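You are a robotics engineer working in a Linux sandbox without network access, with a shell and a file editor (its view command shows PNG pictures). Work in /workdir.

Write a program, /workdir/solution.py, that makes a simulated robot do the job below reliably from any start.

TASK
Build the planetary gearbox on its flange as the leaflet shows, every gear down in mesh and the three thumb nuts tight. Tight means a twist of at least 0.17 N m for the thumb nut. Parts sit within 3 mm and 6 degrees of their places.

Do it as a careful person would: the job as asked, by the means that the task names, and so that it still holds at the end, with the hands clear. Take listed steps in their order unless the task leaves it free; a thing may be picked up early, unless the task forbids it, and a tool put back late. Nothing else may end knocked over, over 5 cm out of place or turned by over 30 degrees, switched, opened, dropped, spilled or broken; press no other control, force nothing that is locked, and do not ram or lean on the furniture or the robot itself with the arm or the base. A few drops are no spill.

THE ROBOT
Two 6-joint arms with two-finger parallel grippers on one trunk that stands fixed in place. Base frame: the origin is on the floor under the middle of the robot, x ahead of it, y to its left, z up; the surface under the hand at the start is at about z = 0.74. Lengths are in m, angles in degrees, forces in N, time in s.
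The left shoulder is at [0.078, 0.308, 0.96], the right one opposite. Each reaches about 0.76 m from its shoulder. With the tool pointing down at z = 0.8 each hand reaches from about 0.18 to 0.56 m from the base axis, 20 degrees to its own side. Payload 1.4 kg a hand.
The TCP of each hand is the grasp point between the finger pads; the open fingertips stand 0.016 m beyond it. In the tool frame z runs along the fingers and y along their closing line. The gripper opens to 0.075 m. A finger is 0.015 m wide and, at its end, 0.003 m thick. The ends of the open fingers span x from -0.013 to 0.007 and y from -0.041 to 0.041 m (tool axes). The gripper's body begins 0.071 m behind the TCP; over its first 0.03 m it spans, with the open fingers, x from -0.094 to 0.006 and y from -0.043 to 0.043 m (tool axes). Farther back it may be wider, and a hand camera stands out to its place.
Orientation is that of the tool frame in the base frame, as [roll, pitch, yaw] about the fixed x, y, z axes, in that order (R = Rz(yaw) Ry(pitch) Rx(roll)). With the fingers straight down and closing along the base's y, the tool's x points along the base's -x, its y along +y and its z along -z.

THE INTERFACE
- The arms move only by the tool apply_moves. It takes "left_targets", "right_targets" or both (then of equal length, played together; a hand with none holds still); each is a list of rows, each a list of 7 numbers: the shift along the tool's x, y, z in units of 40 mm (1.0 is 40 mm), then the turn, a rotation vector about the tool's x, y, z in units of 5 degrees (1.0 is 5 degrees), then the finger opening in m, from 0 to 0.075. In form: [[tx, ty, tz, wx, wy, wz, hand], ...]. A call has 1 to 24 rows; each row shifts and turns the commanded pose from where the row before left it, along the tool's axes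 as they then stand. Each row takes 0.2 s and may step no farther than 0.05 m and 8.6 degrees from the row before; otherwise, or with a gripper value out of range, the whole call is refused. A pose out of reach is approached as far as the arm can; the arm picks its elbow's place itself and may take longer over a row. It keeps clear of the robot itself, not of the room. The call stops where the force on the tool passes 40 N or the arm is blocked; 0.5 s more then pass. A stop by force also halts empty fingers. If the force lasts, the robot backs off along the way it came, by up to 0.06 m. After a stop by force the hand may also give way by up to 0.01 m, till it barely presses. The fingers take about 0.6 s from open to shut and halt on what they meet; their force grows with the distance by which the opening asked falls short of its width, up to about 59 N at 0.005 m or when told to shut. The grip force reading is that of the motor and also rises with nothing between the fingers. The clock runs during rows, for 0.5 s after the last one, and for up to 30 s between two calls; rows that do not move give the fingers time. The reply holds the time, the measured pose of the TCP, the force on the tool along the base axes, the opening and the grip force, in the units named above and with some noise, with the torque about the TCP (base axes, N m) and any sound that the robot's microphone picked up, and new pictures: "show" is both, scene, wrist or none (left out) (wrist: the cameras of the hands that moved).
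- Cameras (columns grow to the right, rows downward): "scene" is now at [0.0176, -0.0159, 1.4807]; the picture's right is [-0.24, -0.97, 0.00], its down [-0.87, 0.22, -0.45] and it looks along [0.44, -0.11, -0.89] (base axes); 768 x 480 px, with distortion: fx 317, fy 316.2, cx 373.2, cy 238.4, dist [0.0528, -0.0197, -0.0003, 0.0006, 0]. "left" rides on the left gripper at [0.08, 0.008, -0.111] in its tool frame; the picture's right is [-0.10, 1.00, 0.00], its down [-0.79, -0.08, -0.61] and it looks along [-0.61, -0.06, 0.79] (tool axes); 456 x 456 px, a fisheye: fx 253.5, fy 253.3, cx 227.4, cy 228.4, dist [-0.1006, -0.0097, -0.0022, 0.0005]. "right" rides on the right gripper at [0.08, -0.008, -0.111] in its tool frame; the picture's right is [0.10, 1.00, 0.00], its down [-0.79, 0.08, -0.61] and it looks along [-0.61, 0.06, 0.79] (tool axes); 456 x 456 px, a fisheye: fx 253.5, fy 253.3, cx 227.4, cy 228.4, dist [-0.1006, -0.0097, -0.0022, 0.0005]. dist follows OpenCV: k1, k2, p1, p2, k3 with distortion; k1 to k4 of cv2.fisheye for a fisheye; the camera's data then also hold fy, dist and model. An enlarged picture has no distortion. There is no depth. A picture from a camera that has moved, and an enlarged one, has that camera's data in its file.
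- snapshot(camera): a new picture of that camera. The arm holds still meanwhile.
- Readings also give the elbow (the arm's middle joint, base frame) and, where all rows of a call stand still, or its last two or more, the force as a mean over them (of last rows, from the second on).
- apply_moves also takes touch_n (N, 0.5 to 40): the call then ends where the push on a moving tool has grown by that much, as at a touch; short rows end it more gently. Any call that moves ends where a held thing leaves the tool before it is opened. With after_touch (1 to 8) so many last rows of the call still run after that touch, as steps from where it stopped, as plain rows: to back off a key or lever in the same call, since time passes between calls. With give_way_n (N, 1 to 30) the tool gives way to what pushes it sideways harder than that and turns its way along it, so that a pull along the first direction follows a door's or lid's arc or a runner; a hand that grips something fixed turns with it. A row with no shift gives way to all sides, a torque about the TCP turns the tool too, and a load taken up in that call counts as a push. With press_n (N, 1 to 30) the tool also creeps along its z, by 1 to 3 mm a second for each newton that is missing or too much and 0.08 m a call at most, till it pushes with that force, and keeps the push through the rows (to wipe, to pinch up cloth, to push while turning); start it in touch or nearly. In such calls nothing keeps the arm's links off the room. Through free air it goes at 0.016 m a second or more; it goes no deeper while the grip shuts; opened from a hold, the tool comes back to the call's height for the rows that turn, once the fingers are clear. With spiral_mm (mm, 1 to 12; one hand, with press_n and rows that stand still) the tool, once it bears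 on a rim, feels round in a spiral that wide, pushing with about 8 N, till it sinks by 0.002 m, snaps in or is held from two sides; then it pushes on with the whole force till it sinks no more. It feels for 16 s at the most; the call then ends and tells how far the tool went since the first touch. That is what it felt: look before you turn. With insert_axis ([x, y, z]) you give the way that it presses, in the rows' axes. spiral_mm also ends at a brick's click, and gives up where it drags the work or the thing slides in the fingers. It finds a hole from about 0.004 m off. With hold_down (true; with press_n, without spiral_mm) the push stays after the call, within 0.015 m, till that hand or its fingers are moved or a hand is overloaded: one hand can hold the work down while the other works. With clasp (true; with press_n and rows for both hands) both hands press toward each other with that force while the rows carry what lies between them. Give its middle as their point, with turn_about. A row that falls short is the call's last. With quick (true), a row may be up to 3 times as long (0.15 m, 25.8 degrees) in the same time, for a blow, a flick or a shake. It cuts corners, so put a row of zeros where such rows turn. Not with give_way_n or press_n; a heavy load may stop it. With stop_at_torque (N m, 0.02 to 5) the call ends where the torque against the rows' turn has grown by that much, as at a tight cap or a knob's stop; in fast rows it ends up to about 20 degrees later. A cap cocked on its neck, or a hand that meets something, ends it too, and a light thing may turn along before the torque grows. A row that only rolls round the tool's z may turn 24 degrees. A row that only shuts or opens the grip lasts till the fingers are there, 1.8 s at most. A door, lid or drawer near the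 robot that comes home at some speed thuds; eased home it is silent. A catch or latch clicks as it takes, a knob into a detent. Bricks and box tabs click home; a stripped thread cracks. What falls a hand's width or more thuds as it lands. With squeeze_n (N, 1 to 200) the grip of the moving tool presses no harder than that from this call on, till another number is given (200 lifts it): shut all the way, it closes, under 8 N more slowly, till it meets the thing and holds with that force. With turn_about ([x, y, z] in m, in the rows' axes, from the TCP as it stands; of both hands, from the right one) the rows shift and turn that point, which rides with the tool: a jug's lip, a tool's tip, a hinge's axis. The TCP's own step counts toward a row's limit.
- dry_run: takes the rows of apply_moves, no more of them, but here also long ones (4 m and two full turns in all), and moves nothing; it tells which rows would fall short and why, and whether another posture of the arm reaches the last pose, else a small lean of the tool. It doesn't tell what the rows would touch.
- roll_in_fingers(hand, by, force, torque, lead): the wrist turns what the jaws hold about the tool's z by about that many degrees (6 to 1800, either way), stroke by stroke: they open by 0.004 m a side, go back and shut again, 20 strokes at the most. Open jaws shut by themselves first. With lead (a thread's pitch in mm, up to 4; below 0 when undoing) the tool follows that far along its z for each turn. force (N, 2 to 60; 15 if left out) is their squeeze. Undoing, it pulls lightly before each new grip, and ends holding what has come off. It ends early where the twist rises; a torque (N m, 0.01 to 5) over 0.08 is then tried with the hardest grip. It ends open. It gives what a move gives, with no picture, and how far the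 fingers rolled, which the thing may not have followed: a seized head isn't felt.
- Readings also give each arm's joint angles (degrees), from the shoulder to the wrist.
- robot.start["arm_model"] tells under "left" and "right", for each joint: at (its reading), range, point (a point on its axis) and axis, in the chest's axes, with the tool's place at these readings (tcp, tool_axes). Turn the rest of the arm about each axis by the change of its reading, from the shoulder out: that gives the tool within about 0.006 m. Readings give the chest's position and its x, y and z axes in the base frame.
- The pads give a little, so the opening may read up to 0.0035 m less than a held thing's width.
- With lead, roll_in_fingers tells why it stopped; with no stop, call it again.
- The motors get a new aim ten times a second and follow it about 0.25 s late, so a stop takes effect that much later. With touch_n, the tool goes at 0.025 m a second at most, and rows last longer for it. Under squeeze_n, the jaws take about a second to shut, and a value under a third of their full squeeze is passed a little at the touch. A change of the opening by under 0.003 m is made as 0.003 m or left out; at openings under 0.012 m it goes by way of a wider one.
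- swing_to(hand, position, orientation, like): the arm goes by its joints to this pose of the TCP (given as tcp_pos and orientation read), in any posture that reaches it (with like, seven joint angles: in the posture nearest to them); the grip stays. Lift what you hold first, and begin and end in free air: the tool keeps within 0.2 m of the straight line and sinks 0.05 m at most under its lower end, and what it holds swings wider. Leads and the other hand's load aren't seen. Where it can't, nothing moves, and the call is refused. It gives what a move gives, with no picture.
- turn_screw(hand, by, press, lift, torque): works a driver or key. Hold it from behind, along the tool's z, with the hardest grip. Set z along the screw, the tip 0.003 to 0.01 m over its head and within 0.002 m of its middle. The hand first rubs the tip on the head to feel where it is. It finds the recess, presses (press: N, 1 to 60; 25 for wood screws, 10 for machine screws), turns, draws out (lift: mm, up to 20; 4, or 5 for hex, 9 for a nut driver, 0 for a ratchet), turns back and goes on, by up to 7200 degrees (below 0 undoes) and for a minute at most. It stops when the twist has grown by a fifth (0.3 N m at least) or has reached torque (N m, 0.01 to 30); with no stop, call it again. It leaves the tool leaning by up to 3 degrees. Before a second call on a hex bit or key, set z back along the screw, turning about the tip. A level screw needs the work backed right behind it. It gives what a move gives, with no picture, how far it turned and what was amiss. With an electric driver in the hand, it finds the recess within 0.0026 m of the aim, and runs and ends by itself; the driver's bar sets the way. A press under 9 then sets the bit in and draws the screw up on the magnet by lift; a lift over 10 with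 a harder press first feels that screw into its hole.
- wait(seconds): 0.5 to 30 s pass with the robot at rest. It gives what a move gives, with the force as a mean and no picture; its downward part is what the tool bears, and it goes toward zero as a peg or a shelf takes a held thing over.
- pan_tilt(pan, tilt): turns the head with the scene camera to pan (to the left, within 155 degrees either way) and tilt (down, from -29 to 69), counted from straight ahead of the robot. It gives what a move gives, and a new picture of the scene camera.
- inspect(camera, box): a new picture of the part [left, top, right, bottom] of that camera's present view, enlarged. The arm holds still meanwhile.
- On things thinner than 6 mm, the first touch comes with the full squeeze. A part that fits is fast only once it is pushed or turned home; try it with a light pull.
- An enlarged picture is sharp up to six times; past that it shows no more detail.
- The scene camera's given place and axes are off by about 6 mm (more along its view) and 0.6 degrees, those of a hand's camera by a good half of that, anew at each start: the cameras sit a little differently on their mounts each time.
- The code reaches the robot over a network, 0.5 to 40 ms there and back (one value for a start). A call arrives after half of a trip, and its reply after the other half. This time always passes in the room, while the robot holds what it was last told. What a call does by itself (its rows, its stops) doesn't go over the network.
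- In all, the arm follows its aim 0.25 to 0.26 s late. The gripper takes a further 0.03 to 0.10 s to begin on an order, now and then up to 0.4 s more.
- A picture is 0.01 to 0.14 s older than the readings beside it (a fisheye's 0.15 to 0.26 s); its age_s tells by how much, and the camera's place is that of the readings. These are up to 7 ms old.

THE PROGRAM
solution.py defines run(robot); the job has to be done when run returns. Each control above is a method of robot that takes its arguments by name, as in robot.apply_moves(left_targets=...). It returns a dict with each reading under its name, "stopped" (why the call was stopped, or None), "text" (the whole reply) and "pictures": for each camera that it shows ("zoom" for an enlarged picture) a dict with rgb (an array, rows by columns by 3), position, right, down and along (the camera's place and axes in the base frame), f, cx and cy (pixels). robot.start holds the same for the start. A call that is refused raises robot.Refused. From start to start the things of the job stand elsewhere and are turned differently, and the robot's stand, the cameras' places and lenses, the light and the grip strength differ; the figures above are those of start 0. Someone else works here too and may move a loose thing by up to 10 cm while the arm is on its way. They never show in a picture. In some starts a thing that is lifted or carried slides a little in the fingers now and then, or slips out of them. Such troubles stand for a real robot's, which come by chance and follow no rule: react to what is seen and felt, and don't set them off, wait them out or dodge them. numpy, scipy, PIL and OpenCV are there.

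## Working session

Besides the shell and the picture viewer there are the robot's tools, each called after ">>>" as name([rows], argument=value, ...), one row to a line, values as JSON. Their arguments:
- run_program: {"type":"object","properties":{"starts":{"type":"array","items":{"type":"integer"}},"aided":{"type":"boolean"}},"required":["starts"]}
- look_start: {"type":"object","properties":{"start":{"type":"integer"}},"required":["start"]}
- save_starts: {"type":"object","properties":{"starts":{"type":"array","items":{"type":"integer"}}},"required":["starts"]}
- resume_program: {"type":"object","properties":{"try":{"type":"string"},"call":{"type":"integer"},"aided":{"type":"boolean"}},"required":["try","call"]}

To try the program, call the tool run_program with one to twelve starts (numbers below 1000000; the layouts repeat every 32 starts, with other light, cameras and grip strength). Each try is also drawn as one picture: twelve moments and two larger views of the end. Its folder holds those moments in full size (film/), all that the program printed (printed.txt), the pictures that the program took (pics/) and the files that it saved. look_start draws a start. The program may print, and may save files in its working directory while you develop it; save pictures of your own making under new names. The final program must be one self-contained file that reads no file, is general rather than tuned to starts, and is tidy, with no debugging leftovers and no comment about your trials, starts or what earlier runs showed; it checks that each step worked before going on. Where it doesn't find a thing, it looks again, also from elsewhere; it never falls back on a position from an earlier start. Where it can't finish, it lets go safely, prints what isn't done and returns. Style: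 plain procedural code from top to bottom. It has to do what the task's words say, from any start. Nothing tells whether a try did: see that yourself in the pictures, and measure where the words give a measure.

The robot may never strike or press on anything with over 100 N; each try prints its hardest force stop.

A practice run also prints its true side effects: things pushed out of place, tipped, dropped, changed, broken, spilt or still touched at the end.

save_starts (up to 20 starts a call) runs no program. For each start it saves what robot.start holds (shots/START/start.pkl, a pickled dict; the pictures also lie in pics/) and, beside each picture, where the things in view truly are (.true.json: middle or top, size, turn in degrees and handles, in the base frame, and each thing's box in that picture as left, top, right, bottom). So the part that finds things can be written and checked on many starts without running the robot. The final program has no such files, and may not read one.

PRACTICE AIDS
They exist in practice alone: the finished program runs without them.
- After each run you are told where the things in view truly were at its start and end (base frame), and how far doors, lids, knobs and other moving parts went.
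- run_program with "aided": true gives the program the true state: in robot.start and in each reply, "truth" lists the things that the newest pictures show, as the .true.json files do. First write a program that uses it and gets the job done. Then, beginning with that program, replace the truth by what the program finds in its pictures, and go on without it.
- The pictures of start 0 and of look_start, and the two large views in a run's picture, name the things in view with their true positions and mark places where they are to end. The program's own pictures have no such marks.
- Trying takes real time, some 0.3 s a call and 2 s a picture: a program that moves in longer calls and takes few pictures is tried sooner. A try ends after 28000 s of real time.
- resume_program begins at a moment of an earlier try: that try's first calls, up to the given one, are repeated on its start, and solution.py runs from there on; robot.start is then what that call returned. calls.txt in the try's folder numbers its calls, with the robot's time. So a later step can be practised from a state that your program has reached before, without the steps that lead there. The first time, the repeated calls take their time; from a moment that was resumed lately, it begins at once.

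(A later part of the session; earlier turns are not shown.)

```bash
cd /workdir; cat src/30_shapes.py src/35_parts.py
```

```text
# ---------------------------------------------------------------- shapes: edges to look for, and solids that hide them

def shape():
    return {"points": [], "tangents": [], "walls": [], "tubes": [], "hulls": [], "bulk": []}


def add_circle(s, radius, z, at=(0, 0), span=(0, 2 * np.pi)):
    count = int(np.clip(radius * 7, 24, 150) * (span[1] - span[0]) / (2 * np.pi)) + 1
    a = span[0] + (np.arange(count) + 0.5) / count * (span[1] - span[0])
    s["points"].append(np.c_[at[0] + radius * np.cos(a), at[1] + radius * np.sin(a), np.full(count, z)])
    s["tangents"].append(np.c_[-np.sin(a), np.cos(a), np.zeros(count)])


def add_line(s, corners, pitch=1.2):
    corners = np.array(corners, float)
    for a, b in zip(corners, corners[1:]):
        count = max(1, int(norm(b - a) / pitch))
        s["points"].append(a + np.outer((np.arange(count) + 0.5) / count, b - a))
        s["tangents"].append(np.tile(unit(b - a), (count, 1)))


def add_tube(s, radius, low, high, at=(0, 0), bore=0.0, wall=True):
    s["tubes"].append((at[0], at[1], bore, radius, low, high))
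    if wall:
        s["walls"].append((at[0], at[1], radius, low, high))
        s["bulk"].append((at[0], at[1], radius, low, high))


def add_hull(s, corners):
    planes = np.unique(np.round(ConvexHull(corners).equations, 4), axis=0)
    middle = np.mean(corners, axis=0)
    s["hulls"].append((planes, middle, norm(np.array(corners) - middle).max()))


def finished(s):
    """Joins the edges up, and spreads points over the bulk's walls for keeping clear of it."""
    skin = [[x, y, 0] + polar(radius, a, z) for x, y, radius, low, high in s["bulk"]
            for a in np.linspace(0, 2 * np.pi, max(6, int(radius * 1.5)) if radius else 1, endpoint=False)
            for z in np.linspace(low, high, int(np.ceil((high - low) / 6)) + 1)]
    return dict(s, points=np.vstack(s["points"]), tangents=np.vstack(s["tangents"]), skin=np.array(skin))


def outline(s, eye):
    """Points and tangents of a shape's edges, with the outlines of its round walls as seen from eye."""
    points, tangents = [s["points"]], [s["tangents"]]
    for x, y, radius, low, high in s["walls"]:
        away = np.hypot(eye[0] - x, eye[1] - y)
        if away > radius * 1.05:
            z = np.arange(low + 0.6, high - 0.4, 1.0 if high - low < 35 else 2.0)
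            for side in (-1, 1):
                a = np.arctan2(eye[1] - y, eye[0] - x) + side * np.arccos(radius / away)
                points.append(np.outer(z, UP) + [x, y, 0] + polar(radius, a))
                tangents.append(np.tile(UP, (len(z), 1)))
    return np.vstack(points), np.vstack(tangents)


def within_radius(P, D, x, y, radius):
    """Where the rays P + t D enter and leave an upright cylinder."""
    ox, oy = P[:, 0] - x, P[:, 1] - y
    a = D[:, 0] ** 2 + D[:, 1] ** 2 + 1e-12
    b = ox * D[:, 0] + oy * D[:, 1]
    square = b * b - a * (ox * ox + oy * oy - radius * radius)
    root = np.sqrt(np.maximum(square, 0))
    return (-b - root) / a, (-b + root) / a


def hidden_by(s, P, eye, grow=-0.12):
    """Which of the points P the shape, grown by so much, hides from eye (all in the shape's frame)."""
    D = eye - P
    rise = np.where(np.abs(D[:, 2]) < 1e-9, 1e-9, D[:, 2])
    hidden = np.zeros(len(P), bool)
    for x, y, bore, radius, low, high in s["tubes"]:
        t0, t1 = (low - grow - P[:, 2]) / rise, (high + grow - P[:, 2]) / rise
        enter, leave = within_radius(P, D, x, y, radius + grow)
        enter = np.maximum(np.maximum(enter, np.minimum(t0, t1)), 0)
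        leave = np.minimum(np.minimum(leave, np.maximum(t0, t1)), 1)
        hit = leave > enter
        if bore > 0:
            first, last = within_radius(P, D, x, y, bore - grow)
            hit &= (enter < first) | (leave > last)
        hidden |= hit
    ray = unit(D)
    for planes, middle, size in s["hulls"]:
        to = middle - P
        near = np.flatnonzero(~hidden & ((to * to).sum(1) - (to * ray).sum(1) ** 2 < (size + max(grow, 0)) ** 2))
        if len(near):
            depth = P[near] @ planes[:, :3].T + planes[:, 3] - grow
            rate = D[near] @ planes[:, :3].T
            t = -depth / np.where(np.abs(rate) < 1e-9, 1e-9, rate)
            enter = np.where(rate < 0, t, 0).max(1).clip(0)
            hidden[near] = np.where(rate >= 0, t, 1).min(1).clip(None, 1) > enter
    return hidden


def inside(s, P, depth):
    """Which of the points P lie at least so deep in the shape's solids."""
    found = np.zeros(len(P), bool)
    for x, y, bore, radius, low, high in s["tubes"]:
        away = norm(P[:, :2] - (x, y))
        found |= (away < radius - depth) & ((away > bore + depth) | (bore == 0)) & (P[:, 2] > low + depth) & (P[:, 2] < high - depth)
    for planes, _, _ in s["hulls"]:
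        found |= (P @ planes[:, :3].T + planes[:, 3]).max(1) < -depth
    return found


FINGER = np.array([  # height along the tool, back edge, front edge, inner face, outer face
    [16, -2.2, 6.5, 0, 2.4], [11, -8.1, 6.55, 0, 3.56], [6, -12.6, 6.6, 0, 4.37], [0, -17.9, 6.65, 0.07, 5.42],
    [-8, -25.1, 6.7, 0.57, 6.73], [-14, -30.4, 6.75, 0.92, 8.06], [-24, -39.3, 6.85, 1.5, 12.25],
    [-36, -50, 6.95, 2.17, 17.13], [-52, -72, 7, 3, 24], [-64, -94, 7, 3, 25]])


@functools.lru_cache(maxsize=None)
def gripper_shape(width):
    s = shape()
    for side in (1, -1):
        corners = np.array([[(x, side * (width / 2 + y), z) for x in (back, front) for y in (inner, outer)]
                            for z, back, front, inner, outer in FINGER])
        for k in (0, 2, 3):
            add_line(s, corners[:8, k], 0.8)
        add_line(s, [(5.8, side * (width / 2 + y), 16) for y in (0.5, 2.0)], 0.25)
        for first, last in ((0, 3), (3, 5), (5, 7), (7, 9)):
            add_hull(s, corners[first:last + 1].reshape(-1, 3))
    add_hull(s, [(x, y, z) for x in (-94, 8) for y in (-48, 48) for z in (-62, -100)])
    return finished(s)


# ---------------------------------------------------------------- the parts, each in a frame at the middle of its underside

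THIRDS = np.array([0, 120, 240]) * DEG
STUD_RADIUS, STUD_TOP, PIN_RADIUS, STAGE_HEIGHT = 49.0, 103.0, 24.0, 26.0


def add_disc(s, radius, low, high, bore=0.0):
    add_tube(s, radius, low, high, bore=bore)
    add_circle(s, radius, low)
    add_circle(s, radius, high)


def add_pin(s, radius, low, high, chamfer, at=(0, 0)):
    add_tube(s, radius, low, high - 1.3 * chamfer, at)
    add_tube(s, radius - chamfer, high - 1.3 * chamfer, high, at, wall=False)
    add_circle(s, radius - chamfer, high, at)
    add_circle(s, radius, low, at)
    s["bulk"].append((at[0], at[1], radius - chamfer, high - 1, high))


def add_gear(s, high, bore=0.0):
    """Twelve teeth with pointed ends."""
    add_tube(s, 9.7, 0, high, bore=bore, wall=False)
    s["bulk"].append((0, 0, 13.5, 0, high))
    flank = [(9.2, -1.65), (11, -1.65), (13.5, -0.4), (13.5, 0.4), (11, 1.65), (9.2, 1.65)]
    end = [(9.2, -0.8), (12.8, 0), (9.2, 0.8)]
    for a in np.arange(12) * 30 * DEG:
        T = upright(yaw=a)
        add_hull(s, apply(T, [(x, y, z) for x, y in flank for z in (2, high - 2)] + [(x, y, z) for x, y in end for z in (0, high)]))
        add_line(s, apply(T, [(9.9, -0.9, high), (13.4, 0, high), (9.9, 0.9, high)]))
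        add_line(s, apply(T, [(13.55, 0, 3), (13.55, 0, high - 3)]), 4.0)
        add_circle(s, 9.8, high, span=(a + 7 * DEG, a + 23 * DEG))


def add_lugged_wall(s, high, solid):
    s["walls"].append((0, 0, 44, 0, high))
    s["bulk"].append((0, 0, 44, 0, high))
    for a in THIRDS:
        at, T = polar(STUD_RADIUS, a), upright(yaw=a)
        for z in (0, high):
            add_circle(s, 8, z, at, (a - 80 * DEG, a + 80 * DEG))
            add_circle(s, 44, z, span=(a + 11.8 * DEG, a + 108.2 * DEG))
            for side in (1, -1):
                add_line(s, apply(T, [(50.4, side * 7.88, z), (43.1, side * 9, z)]))
        add_circle(s, 2.82, high, at)
        s["bulk"].append((at[0], at[1], 8.5, 0, high))
        if solid:
            add_tube(s, 8, 0, high, at, bore=2.8)
            add_hull(s, apply(T, [(x, side * y, z) for x, y in ((43.1, 9), (46.2, 8)) for side in (1, -1) for z in (0, high)]))


def part_shape(kind):
    s = dict(shape(), kind=kind)
    if kind == "flange":
        add_disc(s, 60, 0, 20, bore=14.9)
        add_tube(s, 15, 0, 9.8, bore=10, wall=False)
        for radius, z in ((15.2, 20), (10.05, 9.8)):
            add_circle(s, radius, z)
        for a in THIRDS:
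            add_pin(s, 2.5, 20, STUD_TOP, 1.0, polar(STUD_RADIUS, a))
    if kind == "bush":
        add_disc(s, 18.9, 9.6, 17.6, bore=8.3)
        add_tube(s, 14.6, 0, 9.6, bore=8.3)
        add_circle(s, 9.55, 17.6)
        add_circle(s, 14.6, 0.8)
        add_circle(s, 8.3, 0)
    if kind in ("blue", "orange"):
        low = 22 if kind == "blue" else 16
        add_disc(s, 28.87, low, low + 8)
        for a in THIRDS:
            add_pin(s, 4, low + 8, low + 24, 1.45, polar(PIN_RADIUS, a))
        add_tube(s, 7.9, 0, low) if kind == "blue" else add_gear(s, low)
    if kind == "ring":
        add_lugged_wall(s, 26, True)
        add_tube(s, 44, 0, 26, bore=38.4, wall=False)
        add_tube(s, 43, 14, 24, bore=35.5, wall=False)
        s["bulk"].append((0, 0, 34.5, 14, 26))
        for a in np.arange(5, 360, 10) * DEG:
            add_line(s, apply(upright(yaw=a), [(38.2, -0.8, 26), (34.8, 0, 26), (38.2, 0.8, 26)]), 1.4)
            add_line(s, apply(upright(yaw=a), [(38.2, -0.8, 14), (34.8, 0, 14), (38.2, 0.8, 14)]), 3.0)
            add_circle(s, 38.35, 26, span=(a + 2.5 * DEG, a + 7.5 * DEG))
    if kind == "cover":
        add_lugged_wall(s, 15, False)
        add_disc(s, 13, 15, 27, bore=5.4)
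        add_circle(s, 5.44, 27)
    if kind in ("planet", "planet's hub"):
        add_circle(s, 5.2, 18.1)
        add_circle(s, 4.25, 17.05)
    if kind == "planet":
        add_gear(s, 18, 4.25)
    if kind == "planet's hub":
        add_tube(s, 9.7, 0, 18, bore=4.25, wall=False)
        add_circle(s, 9.8, 18)
        s["bulk"].append((0, 0, 13.5, 0, 18))
    if kind == "red":
        add_gear(s, 18)
        add_pin(s, 4.95, 18, 48.1, 1.55)
    if kind == "nut":
        add_disc(s, 11.8, 3.8, 12.8, bore=2.8)
        add_disc(s, 7.45, 0, 3.8)
        for z in (0, 12.8):
            add_circle(s, 2.8, z)
    if kind == "stud's tip":
        add_pin(s, 2.5, -5, 0, 1.0)
    if kind == "holder":
        corners = np.array([polar(20 * 2 ** 0.5, a * DEG) for a in range(45, 406, 90)])
        for scale, z in ((1, 0), (1, 27), (0.4, 27)):
            add_line(s, corners * scale + z * UP)
        for corner in corners[:4]:
            add_line(s, [corner, corner + 27 * UP])
            s["bulk"].append((corner[0] * 0.7, corner[1] * 0.7, 8, 0, 27))
        add_hull(s, np.vstack([corners, corners + 27 * UP]))
        s["bulk"].append((0, 0, 20, 0, 27))
    if kind == "leaflet":
        add_line(s, [(0, 210, 1), (0, -210, 1), (148.5, -210, 257), (148.5, 210, 257), (0, 210, 1)], 5.0)
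        s["bulk"] += [(148.5 * (1 + side * share), y, 0, 257 * (1 - share), 257 * (1 - share))
                      for y in np.linspace(-210, 210, 36) for share in np.linspace(0, 1, 25) for side in (-1, 1) if side < 0 or abs(y) > 200]
    return finished(s)


COUNT = {"flange": 1, "bush": 1, "blue": 1, "orange": 1, "ring": 2, "planet": 6, "red": 1, "cover": 1, "nut": 3, "holder": 1, "leaflet": 1}
# The turn after which a part looks the same again; round ones have none.
PERIOD = {"flange": 120, "blue": 120, "orange": 120, "ring": 120, "cover": 120, "planet": 30, "red": 30, "holder": 90}
# The parts that look much the same upside down, but must not go in so.
TWO_FACED = ("ring", "bush", "nut")
SHAPES = {kind: part_shape(kind) for kind in COUNT}
HUB, TIP = part_shape("planet's hub"), part_shape("stud's tip")
SIZE = {kind: norm(s["skin"][:, :2]).max() for kind, s in SHAPES.items()}
HEIGHT = {kind: s["skin"][:, 2].max() for kind, s in SHAPES.items()}
things = []


def add_thing(kind, T):
    things.append({"kind": kind, "T": T, "where": "table"})
    return things[-1]


def the(kind, where=None):
    return [thing for thing in things if thing["kind"] == kind and where in (None, thing["where"])]


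def stack():
    return [thing for thing in things if thing["where"] == "stack"]


def middle_of(thing):
    return apply(thing["T"], UP * HEIGHT[thing["kind"]] / 2)


def fixed_on(thing):
    return [member for member in stack() if thing["kind"] == "flange" and member["kind"] in ("bush", "ring", "cover")]


def group_of(thing):
    """A thing's shape, for the flange also those of what is fixed on it, each with its place in the thing's frame."""
    return [(SHAPES[member["kind"]], inverse(thing["T"]) @ member["T"]) for member in [thing] + fixed_on(thing)]


def move_thing(thing, T):
    for member in stack() if thing["kind"] == "flange" else []:
        member["T"] = T @ inverse(thing["T"]) @ member["T"]
    thing["T"] = T


def neighbours(thing):
    """The shapes and poses of what may hide a thing."""
    return [(SHAPES[other["kind"]], other["T"]) for other in things
            if other["where"] != "hand" and norm(other["T"][:2, 3] - thing["T"][:2, 3]) < 130
            and not any(other is own for own in [thing] + fixed_on(thing))]
```

```bash
cd /workdir; cat src/40_fit.py src/50_look.py
```

```text
# ---------------------------------------------------------------- fitting shapes to the edges in pictures

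def project(view, P):
    """Pixels of points given in the frame in which view["pose"] is the camera's pose."""
    C = (P - view["pose"][:3, 3]) @ view["pose"][:3, :3]
    depth = np.maximum(C[..., 2], 1e-6)
    x, y = C[..., 0] / depth, C[..., 1] / depth
    d = view["dist"]
    if view["model"] == "fisheye":
        r = np.hypot(C[..., 0], C[..., 1]) + 1e-9
        a = np.arctan2(r, C[..., 2])
        scale = a * (1 + d[0] * a ** 2 + d[1] * a ** 4 + d[2] * a ** 6 + d[3] * a ** 8) / r
        scale = np.where(a < 1.3, scale, 1e3)
        x, y = C[..., 0] * scale, C[..., 1] * scale
    elif view["model"] == "radial":
        r2 = np.minimum(x * x + y * y, 2.5)
        k = 1 + d[0] * r2 + d[1] * r2 ** 2 + d[4] * r2 ** 3
        x, y = x * k + 2 * d[2] * x * y + d[3] * (r2 + 2 * x * x), y * k + d[2] * (r2 + 2 * y * y) + 2 * d[3] * x * y
    return np.stack([view["f"] * x + view["cx"], view["fy"] * y + view["cy"]], -1)


def make_view(picture, pose=None):
    axes = Rotation.from_matrix(np.array([picture["right"], picture["down"], picture["along"]]).T).as_matrix()
    given = frame(np.array(picture["position"]) * 1000, axes)
    image = np.asarray(picture["rgb"], np.float32)
    fine = np.abs(cv2.Sobel(cv2.GaussianBlur(image, (0, 0), 0.9), cv2.CV_32F, 1, 0, ksize=1)) / 2
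    return {"given": given, "pose": given if pose is None else pose, "image": image, "f": picture["f"],
            "fy": picture.get("fy", picture["f"]), "cx": picture["cx"], "cy": picture["cy"],
            "model": picture.get("model"), "dist": picture.get("dist"), "blockers": [], "unexplained": [1] * 8,
            "noise": max(0.35, float(np.percentile(norm(fine), 35)))}


def in_picture(view, pixels, margin=3):
    rows, columns = view["image"].shape[:2]
    return ((pixels[..., 0] > margin) & (pixels[..., 0] < columns - 1 - margin)
            & (pixels[..., 1] > margin) & (pixels[..., 1] < rows - 1 - margin))


def sample(image, pixels):
    grid = np.ascontiguousarray(pixels.reshape(-1, pixels.shape[-2], 2), np.float32)
    values = cv2.remap(image, grid, None, cv2.INTER_LINEAR, borderMode=cv2.BORDER_REPLICATE)
    return values.reshape(pixels.shape[:-1] + image.shape[2:])


def seen(view, P, bodies):
    """Which points are in the picture and hidden neither by the bodies nor by the view's own blockers."""
    eye = view["pose"][:3, 3]
    free = in_picture(view, project(view, P))
    for s, T, grow in [(s, T, -0.12) for s, T in bodies] + view["blockers"]:
        back = inverse(T)
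        free[free] = ~hidden_by(s, apply(back, P[free]), apply(back, eye), grow)
    return free


def visible_edges(view, group, T, others=()):
    """The edges that a view shows of a rigid group of (shape, place in T), in the frame of T."""
    points, tangents = [], []
    for s, place in group:
        P, D = outline(s, apply(inverse(T @ place), view["pose"][:3, 3]))
        points.append(apply(place, P))
        tangents.append(D @ place[:3, :3].T)
    P, D = np.vstack(points), np.vstack(tangents)
    free = seen(view, apply(T, P), [(s, T @ place) for s, place in group] + list(others))
    return P[free], D[free]


def pixels_and_normals(view, T, P, D):
    pixels = project(view, apply(T, P))
    along = unit(project(view, apply(T, P + 0.05 * D)) - pixels)
    return pixels, along[:, ::-1] * [1, -1]


def scale_at(view, p):
    """Pixels per mm."""
    return view["f"] / norm(p - view["pose"][:3, 3])


def find_edges(view, pixels, normals, reach):
    """For each model point, the offset along its normal of the likeliest edge, and that edge's strength (0 to 1)."""
    half = int(np.ceil(reach)) + 3
    steps = np.arange(-half, half + 1.0)
    line = pixels[:, None] + steps[:, None] * normals[:, None]
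    sideways = (normals[:, ::-1] * [1, -1])[:, None]
    profile = sum(sample(view["image"], line + k * sideways) for k in (-2, -1, 0, 1, 2)) / 5
    slope = norm((profile[:, 3:-1] - profile[:, 1:-3]) * 0.3 + (profile[:, 4:] - profile[:, :-4]) * 0.1)
    before, here, after = slope[:, :-2], slope[:, 1:-1], slope[:, 2:]
    offset = steps[3:-3] + 0.5 * (before - after) / np.minimum(before - 2 * here + after, -1e-6)
    excess = np.maximum(here - 1.2 * view["noise"], 0)
    strength = excess / (excess + 2.0 + view["noise"]) * ((here >= before) & (here > after))
    best = (strength * np.exp(-0.5 * (offset / (0.7 * reach)) ** 2)).argmax(1)
    rows = np.arange(len(pixels))
    return offset[rows, best].clip(-half, half), strength[rows, best]


def covariance(spread):
    return spread if np.ndim(spread) == 2 else np.diag(np.square(spread, dtype=float))


def refine(views, group, T, prior, spread, others=(), reach=1.5, slack=1e-5):
    """Pulls the pose T of a group onto the edges in the views, held by a prior pose with the given spread.

    Its size may be off by the share slack. Returns the pose, the share of its edges that are confirmed, and the pose's covariance."""
    stiffness = np.diag(np.r_[np.zeros(6), slack ** -2])
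    stiffness[:6, :6] = np.linalg.inv(covariance(spread))
    support = 0.0
    for stage, fraction in enumerate((1, 1, 0.7, 0.5, 0.35, 0.25, 0.15, 0.1, 0.1)):
        if stage % 4 == 0:
            edges = [visible_edges(view, group, T, others) for view in views]
        rows, misses, strengths, widths, scales = [], [], [], [], []
        for view, (P, D) in zip(views, edges):
            if len(P) == 0:
                continue
            pixels, normals = pixels_and_normals(view, T, P, D)
            width = max(2.0, reach * fraction * scale_at(view, T[:3, 3]))
            miss, strength = find_edges(view, pixels, normals, width)
            rows.append(np.stack([((project(view, apply(nudged(T, d[:6]), P * (1 + d[6]))) - pixels) * normals).sum(1) / d.sum()
                                  for d in np.diag([0.01] * 3 + [1e-4] * 4)], 1))
            misses.append(miss)
            strengths.append(strength)
            widths.append(np.full(len(P), width))
            scales.append(np.full(len(P), scale_at(view, T[:3, 3])))
        if sum(map(len, misses)) < 12:
            return T, 0.0, covariance(spread)
        J, miss, strength, width, scale = map(np.concatenate, (rows, misses, strengths, widths, scales))
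        step = np.zeros(7)
        for _ in range(4):
            weight = strength / (1 + ((miss - J @ step) / (0.3 * width)) ** 2) ** 2 / (0.9 * width) ** 2
            H = J.T @ (J * weight[:, None]) + stiffness
            step = np.linalg.solve(H, J.T @ (weight * miss) + stiffness[:, :6] @ difference(prior, T))
        T = nudged(T, step[:6])
        support = np.mean(np.minimum(2 * strength, 1) * np.exp(-0.5 * ((miss - J @ step) / np.maximum(0.9, 0.19 * scale)) ** 2))
    return T, float(support), np.linalg.inv(H)[:6, :6]


def direction_of(normals):
    return np.round(np.arctan2(normals[:, 1], normals[:, 0]) / (np.pi / 8)).astype(int) % 8


def edge_maps(view, blur):
    """For eight directions, how much each pixel looks like an edge across that direction, widened by blur pixels."""
    key = ("maps", round(blur))
    if key not in view:
        smooth = cv2.GaussianBlur(view["image"], (0, 0), 1.0)
        gx, gy = (cv2.Sobel(smooth, cv2.CV_32F, dx, 1 - dx) / 8 for dx in (1, 0))
        xx, xy, yy = (cv2.GaussianBlur((a * b).sum(2), (0, 0), 0.8) for a, b in ((gx, gx), (gx, gy), (gy, gy)))
        maps = []
        for a, unexplained in zip(np.arange(8) * np.pi / 8, view["unexplained"]):
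            across = (xx + yy + np.cos(2 * a) * (xx - yy)) / 2 + np.sin(2 * a) * xy
            edge = np.sqrt(across.clip(0)) - 1.6 * np.sqrt((xx + yy - across).clip(0)) - 0.5 * view["noise"]
            edge = (unexplained * edge.clip(0) / (edge.clip(0) + 1.5 + view["noise"])).astype(np.float32)
            if key[1] >= 1:
                edge = cv2.dilate(edge, cv2.getStructuringElement(cv2.MORPH_ELLIPSE, (2 * (key[1] // 2) + 1,) * 2))
                edge = cv2.GaussianBlur(edge, (0, 0), 0.5 * key[1])
            maps.append(edge)
        view[key] = np.array(maps)
    return view[key]


def sweep(views, group, poses, shifts, step, others=()):
    """Scores of the group at each of the poses, moved by each of the shifts."""
    scores = np.zeros((len(poses), len(shifts)))
    for i, U in enumerate(poses):
        count = 0
        for view in views:
            P, D = visible_edges(view, group, U, others)
            if len(P) == 0:
                continue
            pick = np.linspace(0, len(P) - 1, min(len(P), 260)).astype(int)
            way = direction_of(pixels_and_normals(view, U, P[pick], D[pick])[1])
            maps = edge_maps(view, 0.6 * step * scale_at(view, U[:3, 3]))
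            for first in range(0, len(shifts), 200):
                pixels = project(view, apply(U, P[pick]) + shifts[first:first + 200, None])
                inside = in_picture(view, pixels, 0)
                pixels = (pixels * inside[..., None] + 0.5).astype(int)
                scores[i, first:first + 200] += (maps[way, pixels[..., 1], pixels[..., 0]] * inside).mean(1) * len(P)
            count += len(P)
        scores[i] /= max(count, 30)
    return scores


def disc_of_shifts(radius, step, heights=(0,)):
    line = np.arange(-np.ceil(radius / step), np.ceil(radius / step) + 1) * step
    grid = np.stack(np.meshgrid(line, line, np.array(heights, float)), -1).reshape(-1, 3)
    return grid[norm(grid[:, :2]) <= radius + 0.01]


def spun(T, reach, step):
    """T turned about its own axis, up to reach either way."""
    count = int(reach / step + 0.5)
    return [T @ upright(yaw=k * reach / max(count, 1)) for k in range(-count, count + 1)]


def candidates(views, group, poses, shifts, step, spread, others, tries):
    """Sweeps round the poses and refines the best few distinct candidates."""
    scores = sweep(views, group, poses, shifts, step, others if norm(shifts[:, :2]).max() < 29 else ())
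    fits = []
    for _ in range(tries):
        i, j = np.unravel_index(scores.argmax(), scores.shape)
        if scores[i, j] <= 0:
            break
        start = shifted(poses[i], shifts[j])
        prior = shifted(start, [0, 0, -shifts[j][2]])
        fits.append(refine(views, group, start, prior, spread, others, reach=max(1.0, 1.2 * step)))
        scores[max(0, i - 1):i + 2, norm(shifts - shifts[j]) < 2.3 * step] = 0
    return fits


def search(views, group, poses, shifts, step, spread, others=(), tries=3):
    fits = candidates(views, group, poses, shifts, step, spread, others, tries)
    return max(fits, key=lambda fit: fit[1], default=(poses[0], 0.0, covariance(spread)))


# ---------------------------------------------------------------- looking with a hand's camera

LEAST_SUPPORT = 0.55


def zoom_box(view, p, half, least):
    rows, columns = view["image"].shape[:2]
    size = np.array([columns, rows])
    reach = size / rows * np.clip(half * scale_at(view, p), least, rows / 2 - 1)
    middle = np.clip(project(view, p), reach, size - reach)
    return [int(round(x)) for x in (*(middle - reach), *(middle + reach))]


def look(arm, p, half):
    """An enlarged picture of what lies within half of the point p."""
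    hand = arm["hand"]
    box = zoom_box(dict(arm["lens"], pose=tool_now(arm) @ arm["mount"]), p, half, 38)
    reply = arm["robot"].inspect(camera=hand, box=box)
    view = make_view(reply["pictures"]["zoom"])
    trace_picture(hand, reply)  #DBG
    view["number"] = CUR["pic"]  #DBG
    return posed(arm, view)


def posed(arm, view):
    """Sets a view's pose, and what of the hand is in its way, from the arm as it stands."""
    tool = tool_now(arm)
    view["pose"] = tool @ arm["mount"]
    view["blockers"] = [(gripper_shape(round(arm["width"])), tool, 0.9)]
    if arm["held"]:
        view["blockers"].append((SHAPES[arm["held"]["kind"]], tool @ arm["hold"], 0.9))
    return view


def calibrate_mount(arm):
    """Finds how the camera sits on the hand from the outline of the fingers at two openings."""
    views, groups = [], []
    for opening in (60, 25):
        relax(arm, 6, opening)
        views.append(dict(look(arm, apply(tool_now(arm), [-8, 0, -6]), opening / 2 + 24), pose=arm["given mount"], blockers=[]))
        groups.append([(gripper_shape(arm["width"]), np.eye(4))])
    shifts = np.stack(np.meshgrid(*[np.arange(-9, 9.1, 1.0)] * 3), -1).reshape(-1, 3)
    scores = sum(sweep([view], group, [np.eye(4)], shifts, 1.5)[0] for view, group in zip(views, groups))
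    T, prior = frame(shifts[scores.argmax()]), np.eye(4)
    loose = np.array([4, 4, 4, 0.3 * DEG, 0.3 * DEG, 0.3 * DEG])
    for _ in range(2):
        first, first_support, spread = refine(views[:1], groups[0], T, prior, loose)
        T, support, _ = refine(views[1:], groups[1], first, first, spread)
    trace("mount", arm["hand"], difference(T, np.eye(4)) / SC, first_support, support)  #DBG
    arm["mount"] = inverse(T) @ arm["given mount"]
    return min(first_support, support) > 0.5


def expected_spread(arm, T):
    """How the fit of the landmark at T depends on the arm's errors, and the covariance that it is expected to have."""
    J = jacobian(arm, arm["now"], T[:3, 3])
    H = np.c_[-J @ error_terms(arm, arm["now"]), -np.eye(6)[:, :3], np.eye(6)]
    unmodelled = J @ np.diag(np.square(np.array([0.1, 0.05, 0.05, 0.08, 0.08, 0.1]) * DEG)) @ J.T
    return H, H @ arm["doubt"] @ H.T + unmodelled + covariance([0.25, 0.25, 0.25, 0.1 * DEG, 0.1 * DEG, 0.1 * DEG])


def set_landmark(arm, thing, shift, yaw):
    arm["landmark"] = thing
    arm["errors"][14:], arm["doubt"][14:], arm["doubt"][:, 14:] = 0, 0, 0
    arm["doubt"][14:, 14:] = covariance([shift, shift, *ERROR_SPREAD[16:19], yaw])


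def landmark_pose(arm):
    """Where the arm expects its landmark: the table's height and slope, as the arm finds them, differ from place to place."""
    return nudged(arm["landmark"]["T"], arm["errors"][14:])


def fit_landmark(arm, view, radius):
    """Finds the landmark, which stands on the table, in a view within radius of where it is thought to be."""
    thing, T = arm["landmark"], landmark_pose(arm)
    spread = expected_spread(arm, T)[1]
    step = np.clip(radius / 6, 1.2, max(2.0, SIZE[thing["kind"]] / 13))
    layer = max(4.0, 3 * step)
    layers = int(2.5 * np.sqrt(spread[2, 2]) / layer)
    turning = min(2.5 * np.sqrt(spread[5, 5]), PERIOD.get(thing["kind"], 0) / 2 * DEG)
    shifts = disc_of_shifts(radius, step, np.arange(-layers, layers + 1) * layer)
    loose = spread + covariance([radius / 2, radius / 2, 0, 0, 0, turning / 2])
    fits = [refine([view], group_of(thing), T, T, loose, neighbours(thing), 2.0),
            search([view], group_of(thing), spun(T, turning, step / SIZE[thing["kind"]]), shifts, step, loose, neighbours(thing))]
    T, support, _ = max(fits, key=lambda fit: fit[1])
    return refine([view], group_of(thing), T, landmark_pose(arm), loose, neighbours(thing), 1.0)[:2]


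def locate(arm, thing, radius=8.0, view=None):
    """Measures a thing on the table in a picture, and from it the arm's own errors. Returns the view, or None."""
    if arm["landmark"] is not thing:
        set_landmark(arm, thing, 3.0, 5 * DEG)
    radius = max(radius, 2.5 * np.sqrt(np.trace(expected_spread(arm, thing["T"])[1][:2, :2])))
    view = view or look(arm, middle_of(thing), max(SIZE[thing["kind"]], HEIGHT[thing["kind"]] * 0.6) + radius)
    T, support = fit_landmark(arm, view, radius)
    if thing["kind"] not in PERIOD:
        T = T @ upright(yaw=yaw_of(inverse(T) @ thing["T"]))
    H, spread = expected_spread(arm, thing["T"])
    miss = difference(T, landmark_pose(arm))
    surprise = miss @ np.linalg.solve(spread, miss)
    trace("locate", arm["hand"], thing["kind"], "sup", support, "miss", miss / SC, "surprise", float(surprise), "radius", float(radius))  #DBG
    trace_fit(view, group_of(thing), T, neighbours(thing), support)  #DBG
    if support < LEAST_SUPPORT:
        return None
    flat = np.array([1, 1, 0, 0, 0, 1])
    if surprise > 30:
        move_thing(thing, nudged(thing["T"], miss * flat))
        set_landmark(arm, thing, 10.0, 10 * DEG)
        H, spread = expected_spread(arm, thing["T"])
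    T, support, after = refine([view], group_of(thing), T, landmark_pose(arm), spread, neighbours(thing), 0.8, 0.1 / SIZE[thing["kind"]])
    gain = arm["doubt"] @ H.T @ np.linalg.inv(spread)
    arm["errors"] += gain @ difference(T, landmark_pose(arm))
    arm["doubt"] += covariance(0.01 * ERROR_SPREAD) - gain @ (spread - after) @ gain.T
    move_thing(thing, nudged(thing["T"], arm["errors"][14:] * flat))
    arm["errors"][14:] *= 1 - flat
    before = view["pose"]
    view["seen at"] = posed(arm, view)["pose"] @ inverse(before) @ T
    trace("   left", difference(view["seen at"], thing["T"]) / SC, "T", thing["T"][:2, 3], yaw_of(thing["T"]) / DEG)  #DBG
    return view
```

```bash
cd /workdir; cat src/55_survey.py
```

```text
# ---------------------------------------------------------------- surveying the table with the head's camera

CELL = 2.0
GRID = np.stack(np.meshgrid(np.arange(120, 1000, CELL), np.arange(-860, 860, CELL), [TABLE], indexing="ij"), -1)[:, :, 0]
# For each kind: its colour, and the inner radius, outer radius and height of the patch that shows this colour from above.
PATCH = {"flange": ("grey", 0, 60, 14), "cover": ("dull", 0, 45, 10), "ring": ("dull", 34, 47, 18), "blue": ("blue", 0, 26, 25),
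         "orange": ("warm", 0, 29, 21), "red": ("red", 0, 12, 11), "planet": ("grey", 0, 13, 12), "bush": ("warm", 0, 19, 13),
         "nut": ("warm", 0, 12, 9), "holder": ("warm", 0, 28, 12)}
# How parts come to lie when they do not stand: tilts of their axis.
LYING = {"blue": [44.0]}
scene = {"lift": 0.0, "edges": None, "bare": None, "spots": {}, "empty": []}


def from_above(view):
    """The log of a picture's colours laid out on the table's plane, and how far inside the picture each cell is."""
    pixels = project(view, GRID)
    size = np.array(view["image"].shape[1::-1])
    return np.log(sample(view["image"], pixels) + 4), np.minimum(pixels, size - 1 - pixels).min(-1)


def hue_of(colours):
    return colours[..., [0, 2]] - colours[..., 1:2]


def find_table(view):
    """The table's edges, as lines with outward normals."""
    colours, inside = from_above(view)
    colours = cv2.GaussianBlur(colours, (0, 0), 1.5)
    usual = np.median(colours[(np.abs(GRID[..., 0] - 480) < 120) & (np.abs(GRID[..., 1]) < 400) & (inside > 0)], axis=0)
    wood = (norm(hue_of(colours - usual)) < 0.11) & (colours[..., 1] > usual[1] - 0.5) & (inside > 0)
    _, labels, stats, _ = cv2.connectedComponentsWithStats(cv2.morphologyEx(wood.astype(np.uint8), cv2.MORPH_OPEN, np.ones((9, 9))))
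    scene["bare"] = labels == 1 + stats[1:, cv2.CC_STAT_AREA].argmax()
    scene["edges"] = ConvexHull(GRID[scene["bare"]][:, :2]).equations


def room_to_edge(p):
    return -(p[..., :2] @ scene["edges"][:, :2].T + scene["edges"][:, 2]).max(-1)


def colour_maps(views):
    """For each colour, how much each cell of the table looks like it, taken from the view that shows the cell best."""
    best, tints = np.zeros(GRID.shape[:2]), np.zeros(GRID.shape, np.float32)
    top = room_to_edge(GRID[::4, ::4]).repeat(4, 0).repeat(4, 1)[:GRID.shape[0], :GRID.shape[1]] > 3
    for rank, view in enumerate(views):
        colours, inside = from_above(view)
        valid = top & (inside > 0)
        if (valid & scene["bare"]).sum() < 500:
            continue
        wood = (valid & (norm(hue_of(colours) - np.median(hue_of(colours[valid & scene["bare"]]), axis=0)) < 0.09)).astype(np.float32)
        tint = colours - cv2.blur(colours * wood[..., None], (61, 61)) / (cv2.blur(wood, (61, 61))[..., None] + 1e-4)
        merit = np.where(valid, inside + 1 if rank else 0.5, 0)
        tints[merit > best], best = tint[merit > best], np.maximum(best, merit)
    (red, blue), light = np.moveaxis(hue_of(tints), -1, 0), tints[..., 1]
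    ramp = lambda x, low, high: np.clip((x - low) / (high - low), 0, 1)
    grey = ramp(blue - red, 0.14, 0.24) * ramp(blue, 0.06, 0.12) * ramp(blue - red, 0.85, 0.65)
    maps = {"grey": grey, "dull": grey * ramp(light, 0.35, 0.2), "blue": ramp(blue - red, 0.65, 0.85),
            "red": ramp(red, 0.3, 0.45) * ramp(light, -0.3, -0.5)}
    maps["warm"] = np.maximum.reduce([ramp(-blue, 0.06, 0.16), ramp(light, 0.05, 0.15), ramp(-light, 0.3, 0.5)]) * (1 - np.maximum.reduce(list(maps.values())))
    return maps


def spots_for(kind, maps, eye):
    """The likeliest places of a kind's middle, best first."""
    colour, inner, outer, height = PATCH[kind]
    reach = int(outer / CELL) + 5
    radii = np.hypot(*np.mgrid[-reach:reach + 1, -reach:reach + 1]) * CELL
    patch, round_it = (radii >= inner) & (radii <= outer), ((radii > outer + 3) & (radii <= outer + 9)) | (radii < inner - 8)
    score = cv2.filter2D(maps[colour], -1, (patch / patch.sum() - 0.7 * round_it / round_it.sum()).astype(np.float32))
    spots = []
    while score.max() > 0.13 and len(spots) < COUNT[kind] + 14:
        p = GRID[np.unravel_index(score.argmax(), score.shape)]
        score[norm(GRID[..., :2] - p[:2]) < outer + 8] = 0
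        spots.append(p + (eye - p) * height / (eye[2] - TABLE) * [1, 1, 0])
    return spots


def resting_pose(kind, p, R):
    """A part turned by R, with its middle over p and its lowest point on the table."""
    middle = R @ UP * HEIGHT[kind] / 2
    return frame((p[0] - middle[0], p[1] - middle[1], TABLE - (SHAPES[kind]["skin"] @ R.T)[:, 2].min()), R)


def lying_poses(kind, p, tilts, step):
    """A part at p with its axis tipped by each of the tilts, every way and turned every way, about step degrees apart."""
    return [resting_pose(kind, p, turn((0, 0, way)) @ turn((0, tilt, 0)) @ turn((0, 0, spin))) for tilt in np.array(tilts) * DEG
            for way in np.linspace(0, 2 * np.pi, max(1, round(360 / step * np.sin(tilt))), endpoint=False)
            for spin in np.arange(0, PERIOD.get(kind, 1), 30 if kind in ("blue", "orange") and tilt % np.pi else 15) * DEG]


def best_view(views, p):
    """The enlarged view that has p most in its middle, or else the whole one."""
    inside = [min(*pixel, *(view["image"].shape[1::-1] - pixel)) for view in views[1:] for pixel in [project(view, p)]]
    return views[1 + int(np.argmax(inside))] if max(inside) > 25 else views[0]


def fit_from_head(views, group, poses, radius, tilting=0.6 * DEG, height=2.5):
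    view, step = best_view(views, poses[0][:3, 3] + 15 * UP), 2.0
    others = [(SHAPES[thing["kind"]], thing["T"]) for thing in things if norm(thing["T"][:2, 3] - poses[0][:2, 3]) < 130
              and thing["where"] == "table" and thing["kind"] != group[0][0]["kind"]]
    spread = [radius, radius, height, tilting, tilting, 10 * DEG]
    T, support, _ = search([view], group, poses, disc_of_shifts(radius, step), step, spread, others, tries=2)
    trace_fit(view, group, T, others, support)  #DBG
    return T, support


def level(T):
    return upright(T[0, 3], T[1, 3], TABLE, yaw_of(T))


def taken(kind, p):
    """Whether a known thing stands where a part of this kind would have to be at p."""
    for thing in things:
        apart = norm(middle_of(thing)[:2] - p[:2])
        if thing["kind"] == "leaflet":
            x, y, _ = apply(inverse(thing["T"]), p)
            if x > 0 and abs(y) < 210 + 0.45 * x:
                return True
        elif thing["where"] == "table" and apart < 0.7 * (SIZE[thing["kind"]] + SIZE[kind]):
            return True
    return False


def missing(kind):
    return COUNT[kind] - len(the(kind))


def find_flange(views, spots):
    """Looks for the flange, with what is built on it, first where it was."""
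    known = the("flange")
    group = group_of(known[0]) if known else [(SHAPES["flange"], np.eye(4))]
    starts = [spun(thing["T"], 6 * DEG, 3 * DEG) for thing in known] + [spun(frame(p), (180 if stack() else 60) * DEG, 4 * DEG) for p in spots if p[0] < 740][:6]
    for poses in starts:
        T, support = fit_from_head(views, group, poses, 14, height=2.5 if known else 12)
        if support > 0.6:
            if not known:
                scene["lift"] += TABLE - T[2, 3]
            move_thing((known or [add_thing("flange", level(T))])[0], level(T))
            return True
    return False


def find_leaflet(view):
    behind = shifted(frame(the("flange")[0]["T"][:3, 3]), [150, 0, 0])
    T, support, _ = search([view], [(SHAPES["leaflet"], np.eye(4))], spun(behind, 20 * DEG, 1.5 * DEG), disc_of_shifts(140, 6), 6,
                           [20, 20, 3, DEG, DEG, 5 * DEG])
    trace_fit(view, [(SHAPES["leaflet"], np.eye(4))], T, [], support)  #DBG
    add_thing("leaflet", level(T) if support > 0.35 else shifted(behind, [-40, 0, 0]))


def find_parts(views, kind, spots):
    group, turning = [(SHAPES[kind], np.eye(4))], PERIOD.get(kind, 0) / 2 * DEG
    least = 0.46 if kind == "planet" else 0.62
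    built = [(SHAPES[thing["kind"]], thing["T"]) for thing in the("flange") + stack()]
    spots = scene["spots"][kind] = [p for p in spots if seen(views[0], p[None] + 9 * UP, built)[0]]
    for tilt in [0] + LYING.get(kind, []):
        fits = []
        for p in spots:
            if taken(kind, p) or sum(support > least + 0.15 for _, support in fits) >= missing(kind):
                continue
            if tilt == 0:
                T, support = fit_from_head(views, group, spun(frame(p), turning, 2.5 / SIZE[kind]), 22 if kind == "holder" else 11)
                fits.append((level(T), support))
            else:
                fits.append(fit_from_head(views, group, lying_poses(kind, p, [tilt], 10), 13, 4 * DEG))
        trace("survey", kind, tilt, np.array([support for _, support in fits]))  #DBG
        fits = [(T, support - 0.12 * sum(other == kind and norm((T[:3, 3] - p)[:2]) < 15 for other, p in scene["empty"])) for T, support in fits]
        for T, support in sorted(fits, key=lambda fit: -fit[1]):
            if support > least and missing(kind) and not taken(kind, T[:3, 3]):
                add_thing(kind, T)


def head_view(picture):
    view = make_view(picture)
    return dict(view, pose=shifted(view["pose"], scene["lift"] * UP))


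def survey_views(robot, pan, tilt):
    """The whole picture of the table, then enlarged ones that together cover the part within reach."""
    reply = robot.pan_tilt(pan=pan, tilt=tilt)
    trace_picture("scene", reply)  #DBG
    views = [head_view(reply["pictures"]["scene"])]
    views[0]["number"] = CUR["pic"]  #DBG
    if scene["edges"] is None:
        find_table(views[0])
    front = GRID[room_to_edge(GRID[:, GRID.shape[1] // 2]).clip(None, 0).argmax(), 0, 0]
    for ahead, sides in ((115, (-400, 0, 400)), (365, (-420, 0, 420))):
        for side in sides:
            reply = robot.inspect(camera="scene", box=zoom_box(views[0], np.array([front + ahead, side, TABLE]), 155, 40))
            trace_picture("scene", reply)  #DBG
            views.append(head_view(reply["pictures"]["zoom"]))
            views[-1]["number"] = CUR["pic"]  #DBG
    return views


def read_survey(views):
    """Finds the flange and the things that are missing. Returns whether the flange was seen."""
    maps, eye = colour_maps(views), views[0]["pose"][:3, 3]
    if not find_flange(views, spots_for("flange", maps, eye)):
        return False
    if missing("leaflet"):
        for view in views:
            view["pose"] = shifted(view["given"], scene["lift"] * UP)
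        find_table(views[0])
        find_leaflet(views[0])
        maps = colour_maps(views)
    for kind in list(PATCH)[1:]:
        if missing(kind):
            find_parts(views, kind, spots_for(kind, maps, eye))
    return True
```

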